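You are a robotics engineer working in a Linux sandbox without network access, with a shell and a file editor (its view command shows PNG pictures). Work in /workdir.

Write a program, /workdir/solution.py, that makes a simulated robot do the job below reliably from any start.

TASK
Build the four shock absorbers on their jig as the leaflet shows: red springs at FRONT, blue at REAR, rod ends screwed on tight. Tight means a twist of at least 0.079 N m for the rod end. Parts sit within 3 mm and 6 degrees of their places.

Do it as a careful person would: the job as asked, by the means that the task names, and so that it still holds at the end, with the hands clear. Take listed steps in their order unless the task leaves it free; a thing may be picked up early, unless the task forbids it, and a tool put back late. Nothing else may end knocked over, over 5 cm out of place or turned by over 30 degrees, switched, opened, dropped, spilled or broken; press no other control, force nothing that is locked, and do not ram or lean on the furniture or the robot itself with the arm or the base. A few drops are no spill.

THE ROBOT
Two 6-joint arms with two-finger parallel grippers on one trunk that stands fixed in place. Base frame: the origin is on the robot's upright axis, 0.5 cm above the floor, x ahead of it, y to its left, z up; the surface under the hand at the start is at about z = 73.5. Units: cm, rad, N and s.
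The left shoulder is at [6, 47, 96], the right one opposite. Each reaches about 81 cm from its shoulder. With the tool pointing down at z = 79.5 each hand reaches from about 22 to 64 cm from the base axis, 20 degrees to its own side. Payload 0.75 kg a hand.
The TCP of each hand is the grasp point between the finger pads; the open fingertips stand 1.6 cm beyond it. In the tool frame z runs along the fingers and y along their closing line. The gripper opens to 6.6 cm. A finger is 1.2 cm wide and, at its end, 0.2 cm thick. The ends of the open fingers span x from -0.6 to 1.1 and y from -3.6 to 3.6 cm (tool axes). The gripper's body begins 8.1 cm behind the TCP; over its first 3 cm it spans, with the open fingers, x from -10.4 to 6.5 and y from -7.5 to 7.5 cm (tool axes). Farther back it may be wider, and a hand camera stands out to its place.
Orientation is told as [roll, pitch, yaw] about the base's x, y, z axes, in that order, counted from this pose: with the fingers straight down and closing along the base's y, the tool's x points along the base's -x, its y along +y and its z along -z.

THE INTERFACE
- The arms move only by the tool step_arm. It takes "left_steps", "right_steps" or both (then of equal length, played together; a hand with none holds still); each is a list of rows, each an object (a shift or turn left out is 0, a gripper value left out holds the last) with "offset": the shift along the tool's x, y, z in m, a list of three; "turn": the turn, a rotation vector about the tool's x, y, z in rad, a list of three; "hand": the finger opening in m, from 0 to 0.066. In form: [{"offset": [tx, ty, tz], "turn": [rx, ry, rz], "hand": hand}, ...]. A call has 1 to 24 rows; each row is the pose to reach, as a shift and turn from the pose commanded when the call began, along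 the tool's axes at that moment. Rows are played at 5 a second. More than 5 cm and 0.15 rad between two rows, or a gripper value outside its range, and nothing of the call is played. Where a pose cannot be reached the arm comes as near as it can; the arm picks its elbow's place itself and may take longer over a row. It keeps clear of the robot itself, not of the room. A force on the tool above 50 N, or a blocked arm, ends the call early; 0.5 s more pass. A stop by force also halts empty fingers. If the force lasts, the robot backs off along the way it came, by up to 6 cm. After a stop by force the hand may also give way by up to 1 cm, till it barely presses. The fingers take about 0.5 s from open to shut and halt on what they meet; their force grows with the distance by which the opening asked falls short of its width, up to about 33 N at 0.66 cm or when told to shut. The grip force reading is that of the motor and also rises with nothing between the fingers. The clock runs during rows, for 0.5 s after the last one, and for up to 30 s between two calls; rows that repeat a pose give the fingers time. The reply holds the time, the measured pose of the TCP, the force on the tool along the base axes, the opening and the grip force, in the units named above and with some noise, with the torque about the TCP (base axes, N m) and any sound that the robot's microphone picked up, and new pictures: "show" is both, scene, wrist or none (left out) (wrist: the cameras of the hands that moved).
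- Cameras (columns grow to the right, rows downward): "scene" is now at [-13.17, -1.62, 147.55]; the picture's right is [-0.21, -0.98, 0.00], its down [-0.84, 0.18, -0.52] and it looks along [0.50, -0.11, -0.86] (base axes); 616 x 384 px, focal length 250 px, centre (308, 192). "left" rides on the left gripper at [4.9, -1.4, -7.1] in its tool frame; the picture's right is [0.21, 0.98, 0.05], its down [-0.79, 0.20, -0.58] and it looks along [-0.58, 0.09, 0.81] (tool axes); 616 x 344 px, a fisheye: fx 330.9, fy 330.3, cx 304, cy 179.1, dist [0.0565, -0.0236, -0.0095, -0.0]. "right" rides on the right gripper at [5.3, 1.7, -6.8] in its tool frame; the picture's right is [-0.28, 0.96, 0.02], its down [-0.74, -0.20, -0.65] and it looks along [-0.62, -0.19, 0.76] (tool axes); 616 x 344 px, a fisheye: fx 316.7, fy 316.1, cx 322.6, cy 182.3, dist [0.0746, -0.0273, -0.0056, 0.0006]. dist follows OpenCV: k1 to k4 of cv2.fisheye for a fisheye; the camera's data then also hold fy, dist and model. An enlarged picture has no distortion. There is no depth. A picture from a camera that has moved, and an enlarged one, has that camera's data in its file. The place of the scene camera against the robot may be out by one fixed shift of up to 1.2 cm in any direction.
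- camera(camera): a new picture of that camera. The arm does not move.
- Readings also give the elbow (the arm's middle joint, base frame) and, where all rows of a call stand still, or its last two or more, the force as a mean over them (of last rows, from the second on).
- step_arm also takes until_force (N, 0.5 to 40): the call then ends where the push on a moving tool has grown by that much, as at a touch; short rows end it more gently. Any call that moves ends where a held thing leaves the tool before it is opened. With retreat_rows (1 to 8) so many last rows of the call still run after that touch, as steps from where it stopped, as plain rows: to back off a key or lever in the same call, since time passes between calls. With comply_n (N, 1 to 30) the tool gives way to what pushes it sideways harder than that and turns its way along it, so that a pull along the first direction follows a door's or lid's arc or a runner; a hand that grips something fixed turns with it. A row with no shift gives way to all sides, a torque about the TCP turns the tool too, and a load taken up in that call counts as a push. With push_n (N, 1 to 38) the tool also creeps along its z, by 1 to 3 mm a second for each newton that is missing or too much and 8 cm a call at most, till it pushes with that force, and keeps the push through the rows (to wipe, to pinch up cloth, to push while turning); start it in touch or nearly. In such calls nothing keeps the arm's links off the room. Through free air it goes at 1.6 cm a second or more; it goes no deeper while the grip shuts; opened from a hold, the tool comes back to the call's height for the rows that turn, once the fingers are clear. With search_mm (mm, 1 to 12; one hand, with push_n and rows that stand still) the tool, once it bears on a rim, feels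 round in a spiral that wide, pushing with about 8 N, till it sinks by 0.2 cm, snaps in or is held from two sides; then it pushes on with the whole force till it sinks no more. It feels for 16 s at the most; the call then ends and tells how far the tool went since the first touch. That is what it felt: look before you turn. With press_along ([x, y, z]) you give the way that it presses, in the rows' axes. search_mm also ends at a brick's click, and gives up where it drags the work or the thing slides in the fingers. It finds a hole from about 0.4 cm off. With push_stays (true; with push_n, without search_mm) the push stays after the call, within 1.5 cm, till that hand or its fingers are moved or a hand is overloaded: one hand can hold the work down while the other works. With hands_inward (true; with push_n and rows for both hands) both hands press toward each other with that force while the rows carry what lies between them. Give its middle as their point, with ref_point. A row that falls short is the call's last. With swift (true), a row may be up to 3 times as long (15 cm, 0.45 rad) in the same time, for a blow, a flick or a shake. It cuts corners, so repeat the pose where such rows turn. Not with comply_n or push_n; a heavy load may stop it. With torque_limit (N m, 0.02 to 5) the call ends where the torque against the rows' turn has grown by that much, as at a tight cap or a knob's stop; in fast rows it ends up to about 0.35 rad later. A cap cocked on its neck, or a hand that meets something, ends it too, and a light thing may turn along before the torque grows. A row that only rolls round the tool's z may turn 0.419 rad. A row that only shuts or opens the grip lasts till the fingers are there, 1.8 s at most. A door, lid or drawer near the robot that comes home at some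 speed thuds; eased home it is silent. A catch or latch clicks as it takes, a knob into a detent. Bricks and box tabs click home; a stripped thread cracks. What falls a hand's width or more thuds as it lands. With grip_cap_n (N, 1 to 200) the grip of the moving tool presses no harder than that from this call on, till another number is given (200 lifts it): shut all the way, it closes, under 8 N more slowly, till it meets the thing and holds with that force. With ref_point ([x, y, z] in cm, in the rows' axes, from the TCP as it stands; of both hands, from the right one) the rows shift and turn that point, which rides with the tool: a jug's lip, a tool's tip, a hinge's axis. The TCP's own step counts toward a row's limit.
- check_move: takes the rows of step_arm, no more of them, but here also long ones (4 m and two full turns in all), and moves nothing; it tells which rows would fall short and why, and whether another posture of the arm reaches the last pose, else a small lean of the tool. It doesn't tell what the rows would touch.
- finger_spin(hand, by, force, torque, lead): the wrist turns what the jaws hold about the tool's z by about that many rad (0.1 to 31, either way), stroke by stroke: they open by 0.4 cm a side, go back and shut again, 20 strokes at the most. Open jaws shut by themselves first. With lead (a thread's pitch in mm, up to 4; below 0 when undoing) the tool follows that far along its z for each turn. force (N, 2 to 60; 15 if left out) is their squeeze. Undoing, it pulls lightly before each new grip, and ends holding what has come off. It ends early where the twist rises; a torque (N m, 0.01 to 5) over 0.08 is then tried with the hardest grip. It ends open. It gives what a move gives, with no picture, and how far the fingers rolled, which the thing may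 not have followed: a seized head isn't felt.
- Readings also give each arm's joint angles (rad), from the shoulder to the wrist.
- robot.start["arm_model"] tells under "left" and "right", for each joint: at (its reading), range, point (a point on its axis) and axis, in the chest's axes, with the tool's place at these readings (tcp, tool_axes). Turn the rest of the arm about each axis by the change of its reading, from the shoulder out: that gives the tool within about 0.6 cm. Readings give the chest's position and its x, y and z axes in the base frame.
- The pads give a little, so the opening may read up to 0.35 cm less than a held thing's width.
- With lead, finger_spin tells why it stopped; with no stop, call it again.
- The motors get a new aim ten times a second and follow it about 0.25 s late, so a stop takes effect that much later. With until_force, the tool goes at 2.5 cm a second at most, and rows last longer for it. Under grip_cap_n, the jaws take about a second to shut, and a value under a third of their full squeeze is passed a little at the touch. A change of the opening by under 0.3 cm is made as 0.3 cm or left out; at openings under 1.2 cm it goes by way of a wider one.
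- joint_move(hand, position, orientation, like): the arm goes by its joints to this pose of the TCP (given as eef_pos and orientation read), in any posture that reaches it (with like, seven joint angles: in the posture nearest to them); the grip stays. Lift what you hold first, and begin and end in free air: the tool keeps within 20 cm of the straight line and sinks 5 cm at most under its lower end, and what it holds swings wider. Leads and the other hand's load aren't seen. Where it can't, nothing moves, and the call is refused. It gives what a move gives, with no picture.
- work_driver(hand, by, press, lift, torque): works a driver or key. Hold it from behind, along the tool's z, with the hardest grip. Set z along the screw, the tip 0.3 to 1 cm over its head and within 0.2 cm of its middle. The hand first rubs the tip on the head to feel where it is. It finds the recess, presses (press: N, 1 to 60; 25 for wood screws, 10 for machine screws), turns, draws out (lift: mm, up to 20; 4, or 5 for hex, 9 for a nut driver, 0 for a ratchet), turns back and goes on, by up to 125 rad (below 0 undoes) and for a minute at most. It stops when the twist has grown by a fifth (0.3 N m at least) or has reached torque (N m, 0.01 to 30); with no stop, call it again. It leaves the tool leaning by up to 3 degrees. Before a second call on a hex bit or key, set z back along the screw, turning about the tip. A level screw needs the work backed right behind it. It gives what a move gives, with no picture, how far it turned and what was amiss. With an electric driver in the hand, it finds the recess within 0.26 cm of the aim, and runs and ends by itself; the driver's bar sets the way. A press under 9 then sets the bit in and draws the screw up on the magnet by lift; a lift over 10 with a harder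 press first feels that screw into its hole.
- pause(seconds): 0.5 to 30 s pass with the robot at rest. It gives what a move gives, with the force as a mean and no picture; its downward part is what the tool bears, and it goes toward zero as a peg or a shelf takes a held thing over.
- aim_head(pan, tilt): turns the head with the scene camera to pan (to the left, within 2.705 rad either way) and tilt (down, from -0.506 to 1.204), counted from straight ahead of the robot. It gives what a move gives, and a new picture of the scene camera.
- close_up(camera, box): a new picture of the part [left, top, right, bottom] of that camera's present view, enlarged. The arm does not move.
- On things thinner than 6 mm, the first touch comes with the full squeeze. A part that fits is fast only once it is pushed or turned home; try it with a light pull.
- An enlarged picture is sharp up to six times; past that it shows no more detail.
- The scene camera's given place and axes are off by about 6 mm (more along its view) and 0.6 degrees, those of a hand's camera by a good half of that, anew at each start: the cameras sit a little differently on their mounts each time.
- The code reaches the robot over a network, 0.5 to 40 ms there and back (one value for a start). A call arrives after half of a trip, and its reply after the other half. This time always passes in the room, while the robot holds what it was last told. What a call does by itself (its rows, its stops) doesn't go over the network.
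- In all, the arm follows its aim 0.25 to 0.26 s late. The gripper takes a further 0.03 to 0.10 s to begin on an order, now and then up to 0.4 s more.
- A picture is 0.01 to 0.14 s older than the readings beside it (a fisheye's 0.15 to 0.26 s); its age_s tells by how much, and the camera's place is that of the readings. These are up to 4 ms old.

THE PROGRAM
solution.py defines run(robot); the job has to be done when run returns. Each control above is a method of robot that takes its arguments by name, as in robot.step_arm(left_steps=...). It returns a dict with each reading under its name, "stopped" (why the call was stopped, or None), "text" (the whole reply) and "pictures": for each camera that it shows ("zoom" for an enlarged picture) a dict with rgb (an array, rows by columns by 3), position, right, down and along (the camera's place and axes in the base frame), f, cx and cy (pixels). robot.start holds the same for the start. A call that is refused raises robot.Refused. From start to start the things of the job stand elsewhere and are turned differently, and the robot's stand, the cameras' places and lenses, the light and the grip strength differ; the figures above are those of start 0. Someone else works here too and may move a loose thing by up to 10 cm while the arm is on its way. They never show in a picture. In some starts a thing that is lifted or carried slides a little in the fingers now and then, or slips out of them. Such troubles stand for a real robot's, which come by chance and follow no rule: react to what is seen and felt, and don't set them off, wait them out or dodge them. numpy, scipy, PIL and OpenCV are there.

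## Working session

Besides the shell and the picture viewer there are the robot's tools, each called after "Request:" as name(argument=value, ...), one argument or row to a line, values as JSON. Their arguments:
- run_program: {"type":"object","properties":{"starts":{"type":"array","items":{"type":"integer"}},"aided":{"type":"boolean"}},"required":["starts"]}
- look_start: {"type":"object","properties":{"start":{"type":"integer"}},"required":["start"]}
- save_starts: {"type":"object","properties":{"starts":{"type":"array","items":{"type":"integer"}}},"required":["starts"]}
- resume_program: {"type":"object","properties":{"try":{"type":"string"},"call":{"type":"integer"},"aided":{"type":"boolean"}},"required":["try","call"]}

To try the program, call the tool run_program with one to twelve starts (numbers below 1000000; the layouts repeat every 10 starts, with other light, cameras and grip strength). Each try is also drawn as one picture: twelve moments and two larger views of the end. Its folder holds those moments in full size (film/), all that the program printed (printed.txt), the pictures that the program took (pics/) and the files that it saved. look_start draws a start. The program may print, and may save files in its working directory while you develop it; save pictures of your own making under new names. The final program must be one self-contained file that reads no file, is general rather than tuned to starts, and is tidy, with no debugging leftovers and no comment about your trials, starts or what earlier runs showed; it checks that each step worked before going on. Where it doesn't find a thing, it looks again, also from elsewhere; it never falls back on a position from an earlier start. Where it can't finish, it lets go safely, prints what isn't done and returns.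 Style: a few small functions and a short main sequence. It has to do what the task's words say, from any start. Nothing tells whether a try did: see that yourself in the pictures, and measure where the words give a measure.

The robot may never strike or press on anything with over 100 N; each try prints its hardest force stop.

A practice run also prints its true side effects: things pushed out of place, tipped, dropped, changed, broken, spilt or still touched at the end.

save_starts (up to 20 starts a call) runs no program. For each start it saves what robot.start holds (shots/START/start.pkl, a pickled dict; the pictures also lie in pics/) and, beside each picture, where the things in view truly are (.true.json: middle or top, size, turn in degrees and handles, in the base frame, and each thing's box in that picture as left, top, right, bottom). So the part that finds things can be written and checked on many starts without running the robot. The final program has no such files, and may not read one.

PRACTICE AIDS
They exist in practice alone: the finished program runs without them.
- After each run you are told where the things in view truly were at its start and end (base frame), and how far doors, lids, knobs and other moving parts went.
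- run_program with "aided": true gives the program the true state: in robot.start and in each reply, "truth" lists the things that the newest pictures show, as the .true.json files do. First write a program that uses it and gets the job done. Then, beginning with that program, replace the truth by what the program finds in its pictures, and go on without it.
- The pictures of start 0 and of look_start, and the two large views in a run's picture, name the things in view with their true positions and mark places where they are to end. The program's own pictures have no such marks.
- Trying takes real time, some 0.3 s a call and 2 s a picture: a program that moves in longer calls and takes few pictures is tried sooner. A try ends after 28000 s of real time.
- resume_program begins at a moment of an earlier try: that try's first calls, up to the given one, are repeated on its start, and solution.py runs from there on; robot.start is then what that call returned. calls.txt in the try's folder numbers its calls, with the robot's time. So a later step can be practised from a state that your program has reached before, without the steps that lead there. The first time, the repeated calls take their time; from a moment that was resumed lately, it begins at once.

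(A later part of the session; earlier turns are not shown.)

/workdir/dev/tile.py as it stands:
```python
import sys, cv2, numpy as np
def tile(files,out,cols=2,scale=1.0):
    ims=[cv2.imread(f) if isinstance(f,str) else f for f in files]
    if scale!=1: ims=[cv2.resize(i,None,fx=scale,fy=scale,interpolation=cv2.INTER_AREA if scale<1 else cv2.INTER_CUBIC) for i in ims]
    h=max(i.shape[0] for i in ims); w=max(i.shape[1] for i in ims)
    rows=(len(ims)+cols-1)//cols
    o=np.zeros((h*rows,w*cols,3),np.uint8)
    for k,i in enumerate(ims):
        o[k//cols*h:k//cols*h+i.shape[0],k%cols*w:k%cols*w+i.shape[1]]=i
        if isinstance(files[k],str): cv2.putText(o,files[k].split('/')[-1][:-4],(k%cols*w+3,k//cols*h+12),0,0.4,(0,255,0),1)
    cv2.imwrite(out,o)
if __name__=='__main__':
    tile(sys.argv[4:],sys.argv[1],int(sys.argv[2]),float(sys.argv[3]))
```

```bash
cd /workdir; cat src/20* | sed -n 1,188p; cat dev/q.py dev/p.py
```

```text
# ---------------------------------------------------------------- shapes
# An edge sample is a point, a tangent and the signed radius by which the edge is rounded.

def line(start, end, count, radius=0.0):
    start, end = np.array(start, float), np.array(end, float)
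    points = np.linspace(start, end, count + 2)[1:-1]
    return np.vstack([np.c_[points, np.tile([*unit(end - start), side], (count, 1))]
                      for side in {radius, -radius}])


def circle(radius, height):
    angles = np.linspace(0, 2 * np.pi, int(12 + 26 * radius), endpoint=False)
    cos, sin, zero = np.cos(angles), np.sin(angles), 0 * angles
    return np.c_[radius * cos, radius * sin, zero + height, -sin, cos, zero, zero]


def cylinder(radius, low, high):
    sides = line(low * UP, high * UP, int(2 + 5 * (high - low)), radius)
    return np.vstack([circle(radius, low), circle(radius, high), sides])


def rectangle(xs, ys, height):
    corners = np.array([(xs[i], ys[j], height) for i, j in ((0, 0), (1, 0), (1, 1), (0, 1), (0, 0))])
    return np.vstack([line(a, b, int(1.5 * norm(b - a)) + 3) for a, b in zip(corners, corners[1:])])


def block_edges(half, centre, radius=0.0):
    corners = grid(*[[radius - h, h - radius] for h in half]) + centre
    return np.vstack([line(a, b, int(1.5 * norm(b - a)) + 4, radius)
                      for a, b in itertools.combinations(corners, 2) if np.count_nonzero(a != b) == 1])


def block(half, centre, radius=0.0):
    """Inside test of a rounded block."""
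    core = np.array(half) - radius - 0.01
    return lambda p: norm(np.maximum(np.abs(p - centre) - core, 0), axis=-1) <= radius


def tube(radius, low, high, bore=-1.0):
    """Inside test of a tube on the z axis."""
    def inside(p):
        distance = np.hypot(p[..., 0], p[..., 1])
        return (distance > bore + 0.02) & (distance < radius - 0.02) & (p[..., 2] > low) & (p[..., 2] < high)
    return inside


def row_of_balls(start, end, count):
    return np.linspace(start, end, count)


class Shape:
    """Edges to look for, solids that hide edges, and balls to keep clear of."""

    def __init__(self, name, edges, solids, balls):
        self.name, self.edges, self.solids, self.balls = name, np.vstack(edges), solids, np.vstack(balls)
        self.height = self.edges[:, 2].max()


class Thing:
    """A shape at a pose and scale."""

    def __init__(self, shape, frame, scale):
        self.shape, self.pose, self.scale = shape, frame, scale

    def at(self, frame):
        return Thing(self.shape, frame, self.scale)

    def shifted(self, shift):
        return self.at(pose(shift) @ self.pose)

    def seen_as(self, shape, frame):
        """Another shape that has this pose within the thing's shape."""
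        return Thing(shape, self.pose @ pose(frame[:3, 3] * self.scale, frame[:3, :3]), self.scale)

    def point(self, height):
        return apply(self.pose, height * self.scale * UP)

    @property
    def middle(self):
        return self.point(self.shape.height / 2)

    @property
    def balls(self):
        return placed(self.pose, self.shape.balls * self.scale)

    def contains(self, points):
        local = apply(inv(self.pose), points) / self.scale
        return np.any([inside(local) for inside in self.shape.solids], axis=0)


def obstacle(balls):
    return Thing(Shape("obstacle", [np.zeros(7)], [], [np.reshape(balls, (-1, 4))]), pose(), 1.0)


@functools.lru_cache
def fingers_shape(width):
    """The fingertips in the tool frame, with balls round the whole hand."""
    edges, balls = [], [row_of_balls((x, -6, -10, 2.5), (x, 6, -10, 2.5), 5) for x in (-1.5, 1.5)]
    balls += [row_of_balls((0, 0, -14, 4.5), (0, 0, -20, 4.5), 3), (-8, -1.5, -13, 3.6), (-8, 1.5, -13, 3.6)]
    for side in (1, -1):
        tip, back, window = ((np.array(points) + (0, width / 2, 0)) * (1, side, 1) for points in (
            [(-0.156, -0.01, 1.6), (0.85, -0.01, 1.6), (0.85, 0.16, 1.6), (-0.156, 0.16, 1.6)],
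            [(-1.2, 0.281, -1.4), (1.435, 0.281, -1.4), (1.45, 1.44, -1.4), (-1.3, 1.44, -1.4)],
            [(0.24, 0.164, -0.19), (-0.185, 0.281, -1.4), (0.47, 0.281, -1.4)]))
        edges += [line(a, b, 20) for a, b in zip(tip, back)] + [line(tip[0], tip[1], 14), line(tip[1], tip[2], 3)]
        edges += [line(window[0], corner, 10) for corner in window[1:]]
        for depth in (0.1, 0.45, 0.9, 1.5, 2.3, 3.3, 4.6, 6.2, 8.0):
            radius, flare = min(0.09 + 0.17 * depth, 1.2), min(depth, 6.2)
            y = side * (width / 2 + 0.07 * flare + radius)
            balls.append(row_of_balls((radius - 0.2 - 0.4 * flare, y, 1.6 - depth, radius),
                                      (0.88 + 0.28 * flare - radius, y, 1.6 - depth, radius), 3))

    def inside(p):
        x, y, depth = p[..., 0], np.abs(p[..., 1]) - width / 2, 1.6 - p[..., 2]
        return ((depth > 0) & (depth < 7) & (y > 0.02 + 0.097 * depth) & (y < 0.13 + 0.427 * depth)
                & (x > -0.13 - 0.348 * depth) & (x < 0.82 + 0.195 * depth))
    return Shape("fingers", edges, [inside], balls)


def reframed(name, shape, frame):
    """The same shape, set into other axes."""
    edges = np.c_[apply(frame, shape.edges[:, :3]), shape.edges[:, 3:6] @ frame[:3, :3].T, shape.edges[:, 6]]
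    return Shape(name, [edges], [Thing(shape, frame, 1.0).contains], [placed(frame, shape.balls)])


def spring_shape(name):
    ends = [(0, 0.545), (5.305, 5.85)]
    edges = [circle(radius, height) for radius in (1.25, 1.095) for height in np.ravel(ends)]
    edges += [line(low * UP, high * UP, 4, 1.29) for low, high in ends]
    return Shape(name, edges, [tube(1.25, *end, 1.095) for end in ends],
                 [row_of_balls((0, 0, 0.8, 1.45), (0, 0, 5, 1.45), 4)])


def eye_edges(block_size, ring_height, ring_depth):
    """Edges of a flat eye with a metal ring on each face."""
    rings = [circle(radius, side * ring_depth) for radius in (0.346, 0.346, 0.142) for side in (1, -1)]
    return block_edges(*block_size), np.vstack(rings)[:, [0, 2, 1, 3, 5, 4, 6]] + np.eye(7)[2] * ring_height


PLATE_THICKNESS, SOCKET_HEIGHT = 0.58, 1.3
PLATE = ((4.2, 14.99, PLATE_THICKNESS / 2), (-0.04, 0, -PLATE_THICKNESS / 2))
SOCKET_PLACES = np.array([(0, y, 0) for y in (10.5, 3.5, -3.5, -10.5)])
SOCKET_BLOCKS = [((1.15, 1.45, SOCKET_HEIGHT / 2), place + SOCKET_HEIGHT / 2 * UP) for place in SOCKET_PLACES]
SOCKET = Shape("socket", [block_edges(SOCKET_BLOCKS[0][0], SOCKET_HEIGHT / 2 * UP)], [tube(1, 0, 1)],
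               [(0, 0, 0.3, 1.9)])
JIG = Shape("jig",
            [block_edges(*PLATE), rectangle((-3.59, -2), (1.8, 12.2), 0), rectangle((-3.59, -2), (-12.2, -1.8), 0),
             *[block_edges(*socket) for socket in SOCKET_BLOCKS],
             *[rectangle((-0.42, 0.42), (y - 0.75, y + 0.75), 1.14) for _, y, _ in SOCKET_PLACES]],
            [block(*PLATE), *[block(half - 0.08 * UP, centre - 0.08 * UP) for half, centre in SOCKET_BLOCKS]],
            [*[(*edge[:3], 0.45) for edge in rectangle((-3.9, 3.9), (-14.7, 14.7), -0.3)],
             *[(0, y, 0.3, 1.9) for _, y, _ in SOCKET_PLACES]])

STRIP_HEIGHT, STAND_FLOOR = 0.97, 0.62
BOARD = ((9.12, 2.47, STRIP_HEIGHT / 2), STRIP_HEIGHT / 2 * UP)
PEG_PLACES = np.array([(x, 0, STRIP_HEIGHT) for x in (-6.92, -2.31, 2.31, 6.92)])
STRIP = Shape("peg strip", [block_edges(*BOARD), *[line(peg, peg + 0.5 * UP, 4, 0.17) for peg in PEG_PLACES]],
              [block(*BOARD)],
              [*[(*edge[:3], 0.45) for edge in rectangle((-8.7, 8.7), (-2.05, 2.05), 0.3)],
               *[(*peg + 0.3 * UP, 0.2) for peg in PEG_PLACES]])

COLLAR = Shape("collar", [cylinder(1.43, 0, 0.9), circle(1.075, 0.9), circle(1.015, 0.84), circle(1.015, 0.06)],
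               [tube(1.43, 0, 0.9, 1.06)], [(0, 0, 0.1, 1.5)])
CUP_STEPS = [(1.07, 0, 0.35), (1.4, 0.35, 0.85), (0.7, 0.85, 1.15)]
CUP = Shape("cup", [*[cylinder(*step) for step in CUP_STEPS], circle(0.233, 1.15)],
            [tube(*step) for step in CUP_STEPS], [(0, 0, 0.1, 1.5)])
RED_SPRING, BLUE_SPRING = spring_shape("red spring"), spring_shape("blue spring")

ROD_HEAD, DAMPER_EYE = ((0.688, 0.352, 0.697), 1.705 * UP, 0.245), ((0.684, 0.372, 0.8), 0.8 * UP, 0.18)
ROD_END = Shape("rod end", [cylinder(0.542, 0, 1.015), circle(0.3, 0), *eye_edges(ROD_HEAD, 1.71, 0.378)],
                [tube(0.542, 0, 1.015), block(*ROD_HEAD), block((0.4, 0.408, 0.4), 1.71 * UP)],
                [(0, 0, 0.55, 0.7), (0, 0, 1.75, 0.8)])
FLAT = 1.71  # the tilt of a rod end that lies on a face
ON_ITS_FACE = pose((0, 1.19, 0.68), rot([FLAT, 0, 0]))
LYING_ROD_END = reframed("lying rod end", ROD_END, ON_ITS_FACE)

DAMPER_STEPS = [(1.3, 1.19, 2.14), (1, 2.19, 6.81), (0.595, 7, 7.3), (0.187, 7.4, 9.8), (0.187, 9.8, 10.52)]
DAMPER = Shape("damper",
               [*[cylinder(*step) for step in DAMPER_STEPS], circle(0.815, 7), circle(0.5, 7.4), circle(0.1, 10.6),
                *eye_edges(DAMPER_EYE, 0.585, 0.433)],
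               [*[tube(*step) for step in DAMPER_STEPS], tube(1.25, 2, 2.18), tube(0.815, 6, 7), tube(0.5, 7, 7.4),
                block(*DAMPER_EYE)],
               [(0, 0, 0.7, 0.8), row_of_balls((0, 0, 1.8, 1.3), (0, 0, 6.3, 1.1), 5),
                row_of_balls((0, 0, 7.5, 0.3), (0, 0, 10.4, 0.3), 6)])
ROD = Shape("damper's rod", [DAMPER.edges[DAMPER.edges[:, 2] > 5.5]], DAMPER.solids, DAMPER.balls)
EYE = Shape("eye", [cylinder(*DAMPER_STEPS[0]), *eye_edges(DAMPER_EYE, 0.585, 0.433)], DAMPER.solids, DAMPER.balls)


# q.py run: list hand-camera pictures with the point they look at, and runs of scene pictures
import sys,glob,json,os,numpy as np
d=sorted(glob.glob('/workdir/runs/'+sys.argv[1]+'*'))[-1]
fs=sorted((f for f in glob.glob(d+'/pics/*_zoom.png')),key=lambda f:int(os.path.basename(f).split('_')[0]))
L=[l.split() for l in open(d+'/calls.txt')]
cs=[int(l[0]) for l in L if 'close_up' in l]; F=dict(zip(cs[::-1],fs[::-1])); a,b=int(sys.argv[2]),int(sys.argv[3]); out=[]; last=None
for l in L[a-1:b]:
    c=int(l[0])
    if c in F:
        j=json.load(open(F[c][:-4]+'.json')); p=np.array(j['position'])
        if p[2]>135:
            if last!='S': out.append('\nSCENE@%d(%s)'%(c,l[1]))
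            last='S'
        else:
            last='h'; out.append('%d'%c if len(sys.argv)<5 else '\n%d %s %s %s'%(c,l[1],p.round(1),np.round(j['along'],2)))
    else: last='m'; out.append(l[3][0])
print(' '.join(out))
# p.py run calls [size]: raw pictures by call number
import sys,glob,cv2,numpy as np,json,os
from tile import tile
d=sorted(glob.glob('/workdir/runs/'+sys.argv[1]+'*'))[-1]; size=int(sys.argv[3]) if len(sys.argv)>3 else 330; ims=[]
fs=sorted((f for f in glob.glob(d+'/pics/*_zoom.png')),key=lambda f:int(os.path.basename(f).split('_')[0]))
cs=[int(l.split()[0]) for l in open(d+'/calls.txt') if 'close_up' in l]; F=dict(zip(cs[::-1],fs[::-1]))
for c in eval(sys.argv[2]):
    if c in F:
        f=F[c]; im=cv2.imread(f); k=size/max(im.shape[:2]); im=cv2.resize((255*(im/255.)**.7).astype(np.uint8),None,fx=k,fy=k,interpolation=cv2.INTER_AREA)
        if json.load(open(f[:-4]+'.json'))['down'][2]>0: im=im[::-1,::-1].copy()
        cv2.putText(im,str(c),(3,14),0,.5,(255,0,255),1); ims.append(im)
tile(ims,'a.png',min(len(ims),1700//size))
```

```bash
cd /workdir; ls runs/063_start84; for r in 060 061 062 063 064 065 066 067; do echo "== $r"; f=runs/${r}_start84; [ -f $f/solution.py ] && sed -n '/^def main/,$p' $f/solution.py | cut -c1-220; head -c 300 $f/printed.txt; echo; done; cat dev/lib.py | head -40
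```

```text
calls.txt
film
film.png
log.pkl
log.txt
pics
printed.txt
seen.pkl
solution.py
== 060
def main(robot):
    L, R = begin(robot); t0 = R.tool
    L.grip(1.74); L.slide(backed(L.tool, 8)); truth(robot, 'start', 'left')
    def go(z): R.slide(raised(t0, z), .5, free=False); builtins.print(z, (R.tool - t0)[:3, 3], R.width, sound(R))
    go(-1.0); truth(robot, 'down', 'left')
    go(0.1); truth(robot, 'up', 'left'); truth(robot, 'up')
    go(-1.0); R.grip(4.4); builtins.print(sound(R)); truth(robot, 'open'); R.grip(0)
    go(0.1); truth(robot, 'up', 'left'); truth(robot, 'up')
! Traceback (most recent call last):
  File "solution.py", line 2272, in run
    try: main(SPY)
         ~~~~^^^^^
  File "solution.py", line 2278, in main
    L, R = begin(robot); t0 = R.tool
           ^^^^^
NameError: name 'begin' is not defined
 @ 0 
real time 0 cpu 1 sim 0 @ 0 

== 061
def main(robot):
    L, R = begin(robot); t0 = R.tool
    L.grip(1.74); L.slide(backed(L.tool, 8)); truth(robot, 'start', 'left')
    def go(z): R.slide(raised(t0, z), .5, free=False); builtins.print(z, (R.tool - t0)[:3, 3], R.width, sound(R))
    go(-1.0); truth(robot, 'down', 'left')
    go(0.1); truth(robot, 'up', 'left'); truth(robot, 'up')
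    go(-1.0); R.grip(4.4); builtins.print(sound(R)); truth(robot, 'open'); R.grip(0)
    go(0.1); truth(robot, 'up', 'left'); truth(robot, 'up')
start [('pre', [49.7, -2.0, 78.9], 2, 146.0), ('dam', [49.7, -2.0, 81.2], 1, -92.0)]
-1.0 [ 0.03 -0.03 -0.56] 2.94 ["right joints allow a turn about the tool's z of: [1.571, -4.538]"]
down [('pre', [49.7, -2.0, 78.4], 2, 146.0), ('dam', [49.8, -2.0, 81.2], 2, -92.0)]
0.1 [-0.04 -0.03 -0.02] 2.94 ["r
== 062
def main(robot):
    trials(robot, 14, -1.0, lambda R: R.grip(4.4))
0 z78.4 t2,2>0.0 y-146,92 h0.0| JUMP [[ 49.7  -2.   78.4   2.  146. ]
 [ 49.8  -2.   81.2   2.  -92. ]] [[0. 0. 0. 0. 0.]
 [0. 0. 0. 0. 0.]]
real time 10 cpu 1 sim 558 @ 156 

== 063
def main(robot):
    trials(robot, 1, -1.0, slow)
15 2.97 [ 49.8  -2.   78.4   2.  146.   49.8  -2.   81.2   2.  -92. ]
6 2.97 [ 49.8  -2.   78.4   3.  147.   49.9  -2.   81.3   3.  -92. ]
2 3.0 [ 49.8  -2.   78.4   3.  149.   49.9  -2.   81.3   3.  -92. ]
1 3.0 [ 49.8  -2.   78.4   3.  149.   49.9  -2.   81.3   3.  -92. ]
3.3 3.3 [ 49.6  -2.1  78.
== 064
def main(robot):
    trials(robot, 22, -1.0, slow)
0 z78.4 t2,2>78.3 y2,0 h0.1| 1 z78.4 t2,0>78.3 y25,0 h0.1| 2 z78.4 t0,0>78.3 y0,0 h0.1| 3 z78.4 t0,2>78.3 y4,0 h0.1| 4 z78.4 t0,0>78.3 y0,0 h0.0| 5 z78.4 t2,2>78.3 y-1,0 h0.1| 6 z78.4 t0,0>78.3 y0,0 h0.1| 7 z78.4 t4,2>78.3 y0,0 h0.1| 8 z78.4 t0,0>78.3 y0,0 h0.1| 9 z78.4 t3,3>78.3 y1,0 h0.2| 10 z78.4
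== 065
def main(robot):
    L, R = begin(robot); t0 = R.tool; rng = np.random.default_rng(0)
    L.grip(1.74); L.slide(backed(L.tool, 8)); robot.camera(camera='right')
    for k, mode in enumerate('h' * 40 + 'u' * 20 + 'f' * 10):
        R.slide(moved(t0, (*rng.normal(0, .12, 2), 0 if mode == 'u' else -.9)), .5, free=False); a = now(R)
        R.grip(4.4) if mode == 'f' else gentle(R); b = now(R)
        builtins.print('%s%d:%d' % (mode, 10 * (a[0, 2] - 78.25), (b - a)[0, 4]), end=' ')
        if abs(b[1, 2] - 81.2) > .15 or b[1, 3] > 6: return builtins.print('JUMP', k, a, b)
        if mode == 'u' or k % 4 == 3: R.slide(raised(t0, -.6 if mode == 'u' else -.45), .5, free=False)
        R.grip(0, grip_cap_n=200)
h1:1 h1:1 h1:0 h1:13 h1:0 h1:6 h1:1 h1:0 h1:-345 h1:350 h0:1 h1:0 h1:1 h1:-1 h1:-1 h1:0 h1:0 h1:0 h1:-1 h1:-307 JUMP 19 [[ 49.6  -2.   78.4   1.  179. ]
 [ 49.6  -2.   81.2   1.  -92. ]] [[  48.5   -2.5   79.4   29.  -128. ]
 [  47.8   -3.6   81.9   29.   -37. ]]
real time 116 cpu 1 sim 671 @ 237 

== 066
def main(robot):
    trials(robot, 1, -1.0, slow)
2.65 2.97 14.3 [ 49.8  -2.   78.4   2.  146.   49.8  -2.   81.2   2.  -92. ] []
2.96 2.94 31.7 [ 49.7  -2.1  78.4   0.  146.   49.6  -2.1  81.2   0.  -92. ] []
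3.27 3.22 0.0 [ 49.6  -2.1  78.3   0.  146.   49.6  -2.1  81.2   0.  -92. ] []
3.6 3.64 0.0 [ 49.6  -2.1  78.3   0.  146.   49.6  -2.1  81.2
== 067
def main(robot):
    L, R = begin(robot); robot.camera(camera='right'); L.grip(1.74); builtins.print(now(L).ravel()); R.grip(4.4); builtins.print(now(R).ravel(), sound(R)[1:])
[ 49.7  -2.   78.9   2.  146.   49.7  -2.   81.2   2.  -92. ]
[ 49.6  -2.2  78.3   0.  146.   49.6  -2.1  81.2   0.  -92. ] []
real time 3 cpu 0 sim 552 @ 152 

import glob,sys,pickle,time
for f in sorted(glob.glob('/workdir/src/[0-8]*.py')): exec(compile(open(f).read(),f,'exec'))
from tile import tile
np.set_printoptions(precision=3,suppress=True,linewidth=200)
def camT(p): return pose(p['position'],Rotation.from_matrix(np.c_[p['right'],p['down'],p['along']]).as_matrix())
def draw(v,things,others=(),gain=1.4,crop=None,k=1,col=(0,255,0)):
    im=np.clip(v.rgb[:,:,::-1]*gain,0,255).astype(np.uint8).copy()
    U=np.vstack([v.project(v.outline(t,[o for o in others if o is not t])[0]) for t in things]) if things else np.zeros((0,2))
    if crop and len(U):
        c=np.clip((U.min(0)+U.max(0))/2,crop/2,v.size-crop/2); o=(c-crop/2).astype(int); im=im[o[1]:o[1]+crop,o[0]:o[0]+crop]; U=U-o
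    if k!=1: im=cv2.resize(im,None,fx=k,fy=k,interpolation=cv2.INTER_CUBIC if k>1 else cv2.INTER_AREA); U=(U+.5)*k-.5
    im=im.copy()
    for u in U:
        if 0<=u[0]<im.shape[1]-1 and 0<=u[1]<im.shape[0]-1: im[int(u[1]+.5),int(u[0]+.5)]=col
    return im
def outline_all(v,thing):
    edges = thing.shape.edges
    points = apply(thing.pose, edges[:, :3] * thing.scale)
    tangents, radius = edges[:, 3:6] @ thing.pose[:3, :3].T, edges[:, 6:] * thing.scale
    toward = v.camera[:3, 3] - points
    toward -= tangents * np.sum(toward * tangents, 1, keepdims=True)
    ratio = np.clip(radius / norm(toward, axis=1, keepdims=True), -1, 1)
    points += radius * (np.cross(tangents, unit(toward)) * np.sqrt(1 - ratio ** 2) + unit(toward) * ratio)
    return points,tangents
def shapefit(build,g,free,obs,widths=(6,4,2.5,1.5,1,1),extra=None,sig=None,gsig=0.3):
    """obs: list of dict(v,T,s,arg,others)"""
    g=np.array(g,float); free=list(free); nf=len(free); g0=g.copy()
    for w in widths:
        A=[];b=[]
        for i,o in enumerate(obs):
            v=o['v']; t=Thing(build(g,o.get('arg')),o['T'],o['s']); P,Tn=outline_all(v,t)
            keep=v.shows(v.project(P))&~v.hidden(P,[t,*o.get('others',())]); P=P[keep]; N=v.normals(P,Tn[keep]); U=v.project(P)
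            off,st=v.crossings(U,N,int(3*w)+1); m=st*np.exp(-.5*(off/w)**2); j=m.argmax(1); k=np.arange(len(j)); d=off[k,j]; wt=np.sqrt(m[k,j]/(1+(d/(0.4*w))**2))/(0.4*w)
            sl=np.array([np.sum((v.project(P+1e-3*a)-U)*N,1) for a in np.eye(3)]).T/1e-3
            J=np.zeros((len(P),nf+6*len(obs))); J[:,nf+6*i:nf+6*i+6]=np.c_[sl,np.cross(P-o['T'][:3,3],sl)]
            for c,f in enumerate(free):
                g2=g.copy(); g2[f]+=1e-4; P2=outline_all(v,Thing(build(g2,o.get('arg')),o['T'],o['s']))[0][keep]; J[:,c]=np.sum((P2-P)*sl,1)/1e-4
            A.append(J*wt[:,None]); b.append(d*wt); o['q']=m[k,j].mean(); o['res']=np.median(abs(d[m[k,j]>.3]))
            Z=np.zeros((6,J.shape[1])); Z[:,nf+6*i:nf+6*i+6]=np.diag(1/np.array(sig or [1,1,1,.1,.1,.1])); A.append(Z); b.append(np.zeros(6))
        Z=np.zeros((nf,J.shape[1])); Z[:,:nf]=np.eye(nf)/gsig; A.append(Z); b.append((g0-g)[free]/gsig)
```

```bash
cd /workdir; ls runs/058_start85; ls runs/058_start85/film; wc -l runs/058_start85/calls.txt; cd dev; python3 q.py 058_start85 1 2000 | cut -c1-1200 | tail -n 6
```

```text
calls.txt
film
film.png
pics
printed.txt
solution.py
00_0s.png
01_41s.png
02_118s.png
03_197s.png
04_317s.png
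05_604s.png
06_744s.png
07_1017s.png
08_1252s.png
09_1540s.png
10_2101s.png
11_2300s.png
1699 runs/058_start85/calls.txt
SCENE@4(6.6) 15 j j p 19 20 j p 23 24 j p 27 j p 30 j p 33 j p 36 j 38 j j p 42 43 j p 46 47 j p 50 j p 53 j p 56 j p 59 j 
SCENE@61(93.5) s j j p 77 s 79 s s s s 84 j j j p 89 s s s s s s 96 s j j p 101 s 103 s s s s s s 110 j j j p 115 116 j j j p 121 s j j p 126 s 128 s s s s 133 j j j j j j p 141 j p 144 s 146 s s s s 151 j j j j j p 158 j j p 162 s 164 s s s s 169 j j j j j j p 177 j p 180 s 182 s s s s s s 189 j j j j j p 196 j j p 200 s 202 s s s s s 208 j j j j j j p 216 j p 219 s 221 s s s s s s s 229 p p j j j j j p 238 j j p 242 s 244 s s s s s 250 j j j j j j p 258 j j p 262 s 264 s s s s s 270 j j j s j j j p 279 280 s 282 283 s 285 286 s s s 290 291 s s s 295 296 s s 299 300 s s s 304 305 s 307 308 s s s 312 j j j j j j j p 321 s 323 s s s s s s 330 j j j j j p 337 338 j j p 342 343 s 345 346 s 348 349 s s 352 353 s s s 357 s j p 361 s 363 s s s 367 j s j p 372 373 j j p 377 378 s 380 381 s s s 385 386 s 388 389 s s s 393 j j p 397 s 399 s s s s s s 406 j j j j p 412 413 j j j j p 419 s j p 423 s 425 s s s s 430 j j j j j j s j j p 441 442 s 444 445 s s s 449 450 s 452 453 s s s 457 j j j j j j j 
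SCENE@465(657.9) s j p 480 s 482 s s s s s s 489 j j j j j p 496 s 498 499 s s 502 503 s 505 506 s s j j j p 513 s 515 s s s s s s s 523 j j j j j p 530 s 532 s s s 536 j j s j j j p 544 s 546 547 s s s s 552 553 s 555 556 s s j j j p 563 s 565 s s s s s s 572 j j j p 577 s 579 s s s s 584 j j j j j s j p 593 s 595 596 s s s s 601 602 s s s 606 607 s s 610 611 s s s 615 616 s 618 619 s s s j p 625 s 627 s s s s s s s s 636 j j j j j p 643 s 645 s s s s s 651 j j s j j j p 659 s 661 662 s s s s 667 668 s 670 671 s s j j p 677 s 679 s s s s s s s s 688 j j j j 
SCENE@693(932.2) s j j p 709 s 711 s s s 715 j j s j j p 722 s 724 725 s s s s 730 731 s 733 734 s s s 738 j j p 742 s 744 s s s 748 j j j j p 754 s 756 757 s s s s 762 763 s 765 766 s s s 770 s j j j p 776 s 778 s s s s 783 j j s j j p 790 s 792 793 s s 796 797 s s s 801 802 s s s 806 807 s 809 810 s s s 814 s j p 818 s 820 s s s s 825 j j j j j j p 833 s s s s s s 840 j j j j p 846 s 848 s s s s 853 j j s j j p 860 s 862 863 s s s s 868 869 s 871 872 s s s 876 j j j j 
SCENE@881(1142.4) j p 895 s 897 s s s s s 903 j j j j p 909 s 911 912 s s 915 916 s 918 919 s s s 923 j j p 927 s 929 s s s 933 j j j p 938 s 940 941 s s s 945 946 s 948 949 s s s 953 j j j p 958 s 960 s s s s s 966 j j j j j p 973 s 975 976 s s s 980 981 s 983 984 s s s s 989 j j p 993 s 995 s s s 999 j j j j p 1005 s 1007 1008 s s 1011 1012 s 1014 1015 s s s s 1020 p p j s j p 1027 j j 
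SCENE@1030(1300.9) j p 1044 j p 1047 j p 1050 j p 1053 s j p 1057 s 1059 s s s s s 1065 j j j j p 1071 s 1073 1074 s s s 1078 1079 s 1081 1082 j j s s s 1088 j p 1091 s 1093 s s s s s s s s s s s s s s s s s s s s s s s s s s s s s s s s s s s s s s s s s s s s s s s s s s s s s s s s s s s s s s s s s s s s s s s s s s s s s s s s s s s s s s s s s s s s s s s s s s s s s s s s s s s s s s s s s s s s s 1211 j j j p 1216 s 1218 s s s s 1223 j j j j j p 1230 s 1232 1233 s s s 1237 1238 s 1240 1241 j j j j s s s 1249 j p 1252 s 1254 s s s s s s s s s s s s s s s s s s s s s s s s s s s s s s s s s s s s s s s s s s s s s s s s s s s s s s s s s s s s s s s s s s s s s s s s s s s s s s s s s s s s s s s s s s s s s s s s s s s s s s s s s s s 1362 j j p 1366 s 1368 s s s s s 1374 j j j j j j p 1382 s 1384 1385 s 1387 1388 s s s 1392 1393 s s s 1397 1398 s 1400 1401 j j s s s 1407 j j s j j p 1414 s 1416 s s s s s s s s s s s s s s s s s s s s s s s s s s s s s s s s s s s s s s s s s s s s s s s s s s s s s s s s s s s s s s s s s s s s s s s s s s s s s s s s s s s s s s s s s s s s s s s s s s s s s s s s s s s s s s s s s s s s s s s 1536 j p 1539 s 1541 s s s 1545 j j j j s j j 
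```

```bash
cd /workdir/dev; mkdir -p bak_058; cp ../src/* bak_058/; grep -n "^def gentle" -A6 ../runs/065_start84/solution.py | cut -c1-200; grep -n "^def slow" -A6 ../runs/064_start84/solution.py | cut -c1-200; python3 q.py 058_start85 1536 2000 | sed 's/\( s\)\{5,\}/ S/g'; python3 p.py 058_start85 '[312,615,616,619,806,807,809,810,814]' 330; cp a.png b.png;  python3 p.py 058_start85 '[980,981,983,984,989,1397,1398,1400,1401,1407,1414,1416,1536]' 330
```

```text
2299:def gentle(R):
2300-    R.grip(0, grip_cap_n=2); R.play([{"hand": (R.width + .35) / 100}] * 2 + [{"hand": .044}] * 2, R.aim)
2301-def main(robot):
2302-    L, R = begin(robot); t0 = R.tool; rng = np.random.default_rng(0)
2303-    L.grip(1.74); L.slide(backed(L.tool, 8)); robot.camera(camera='right')
2304-    for k, mode in enumerate('h' * 40 + 'u' * 20 + 'f' * 10):
2305-        R.slide(moved(t0, (*rng.normal(0, .12, 2), 0 if mode == 'u' else -.9)), .5, free=False); a = now(R)
2299:def slow(R):
2300-    k = next(K)
2301-    if k in (0, 2): R.grip(0, grip_cap_n=2)
2302-    if k in (0, 1): R.grip(3.35)
2303-    R.grip(4.4)
2304-def main(robot):
2305-    trials(robot, 22, -1.0, slow)
1536 j p 1539 s 1541 s s s 1545 j j j j s j j p 1554 s 1556 1557 s s 1560 1561 s 1563 1564 j j s s s 1570 j j j j p 1576 s 1578 S 1694 p p j p p
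```

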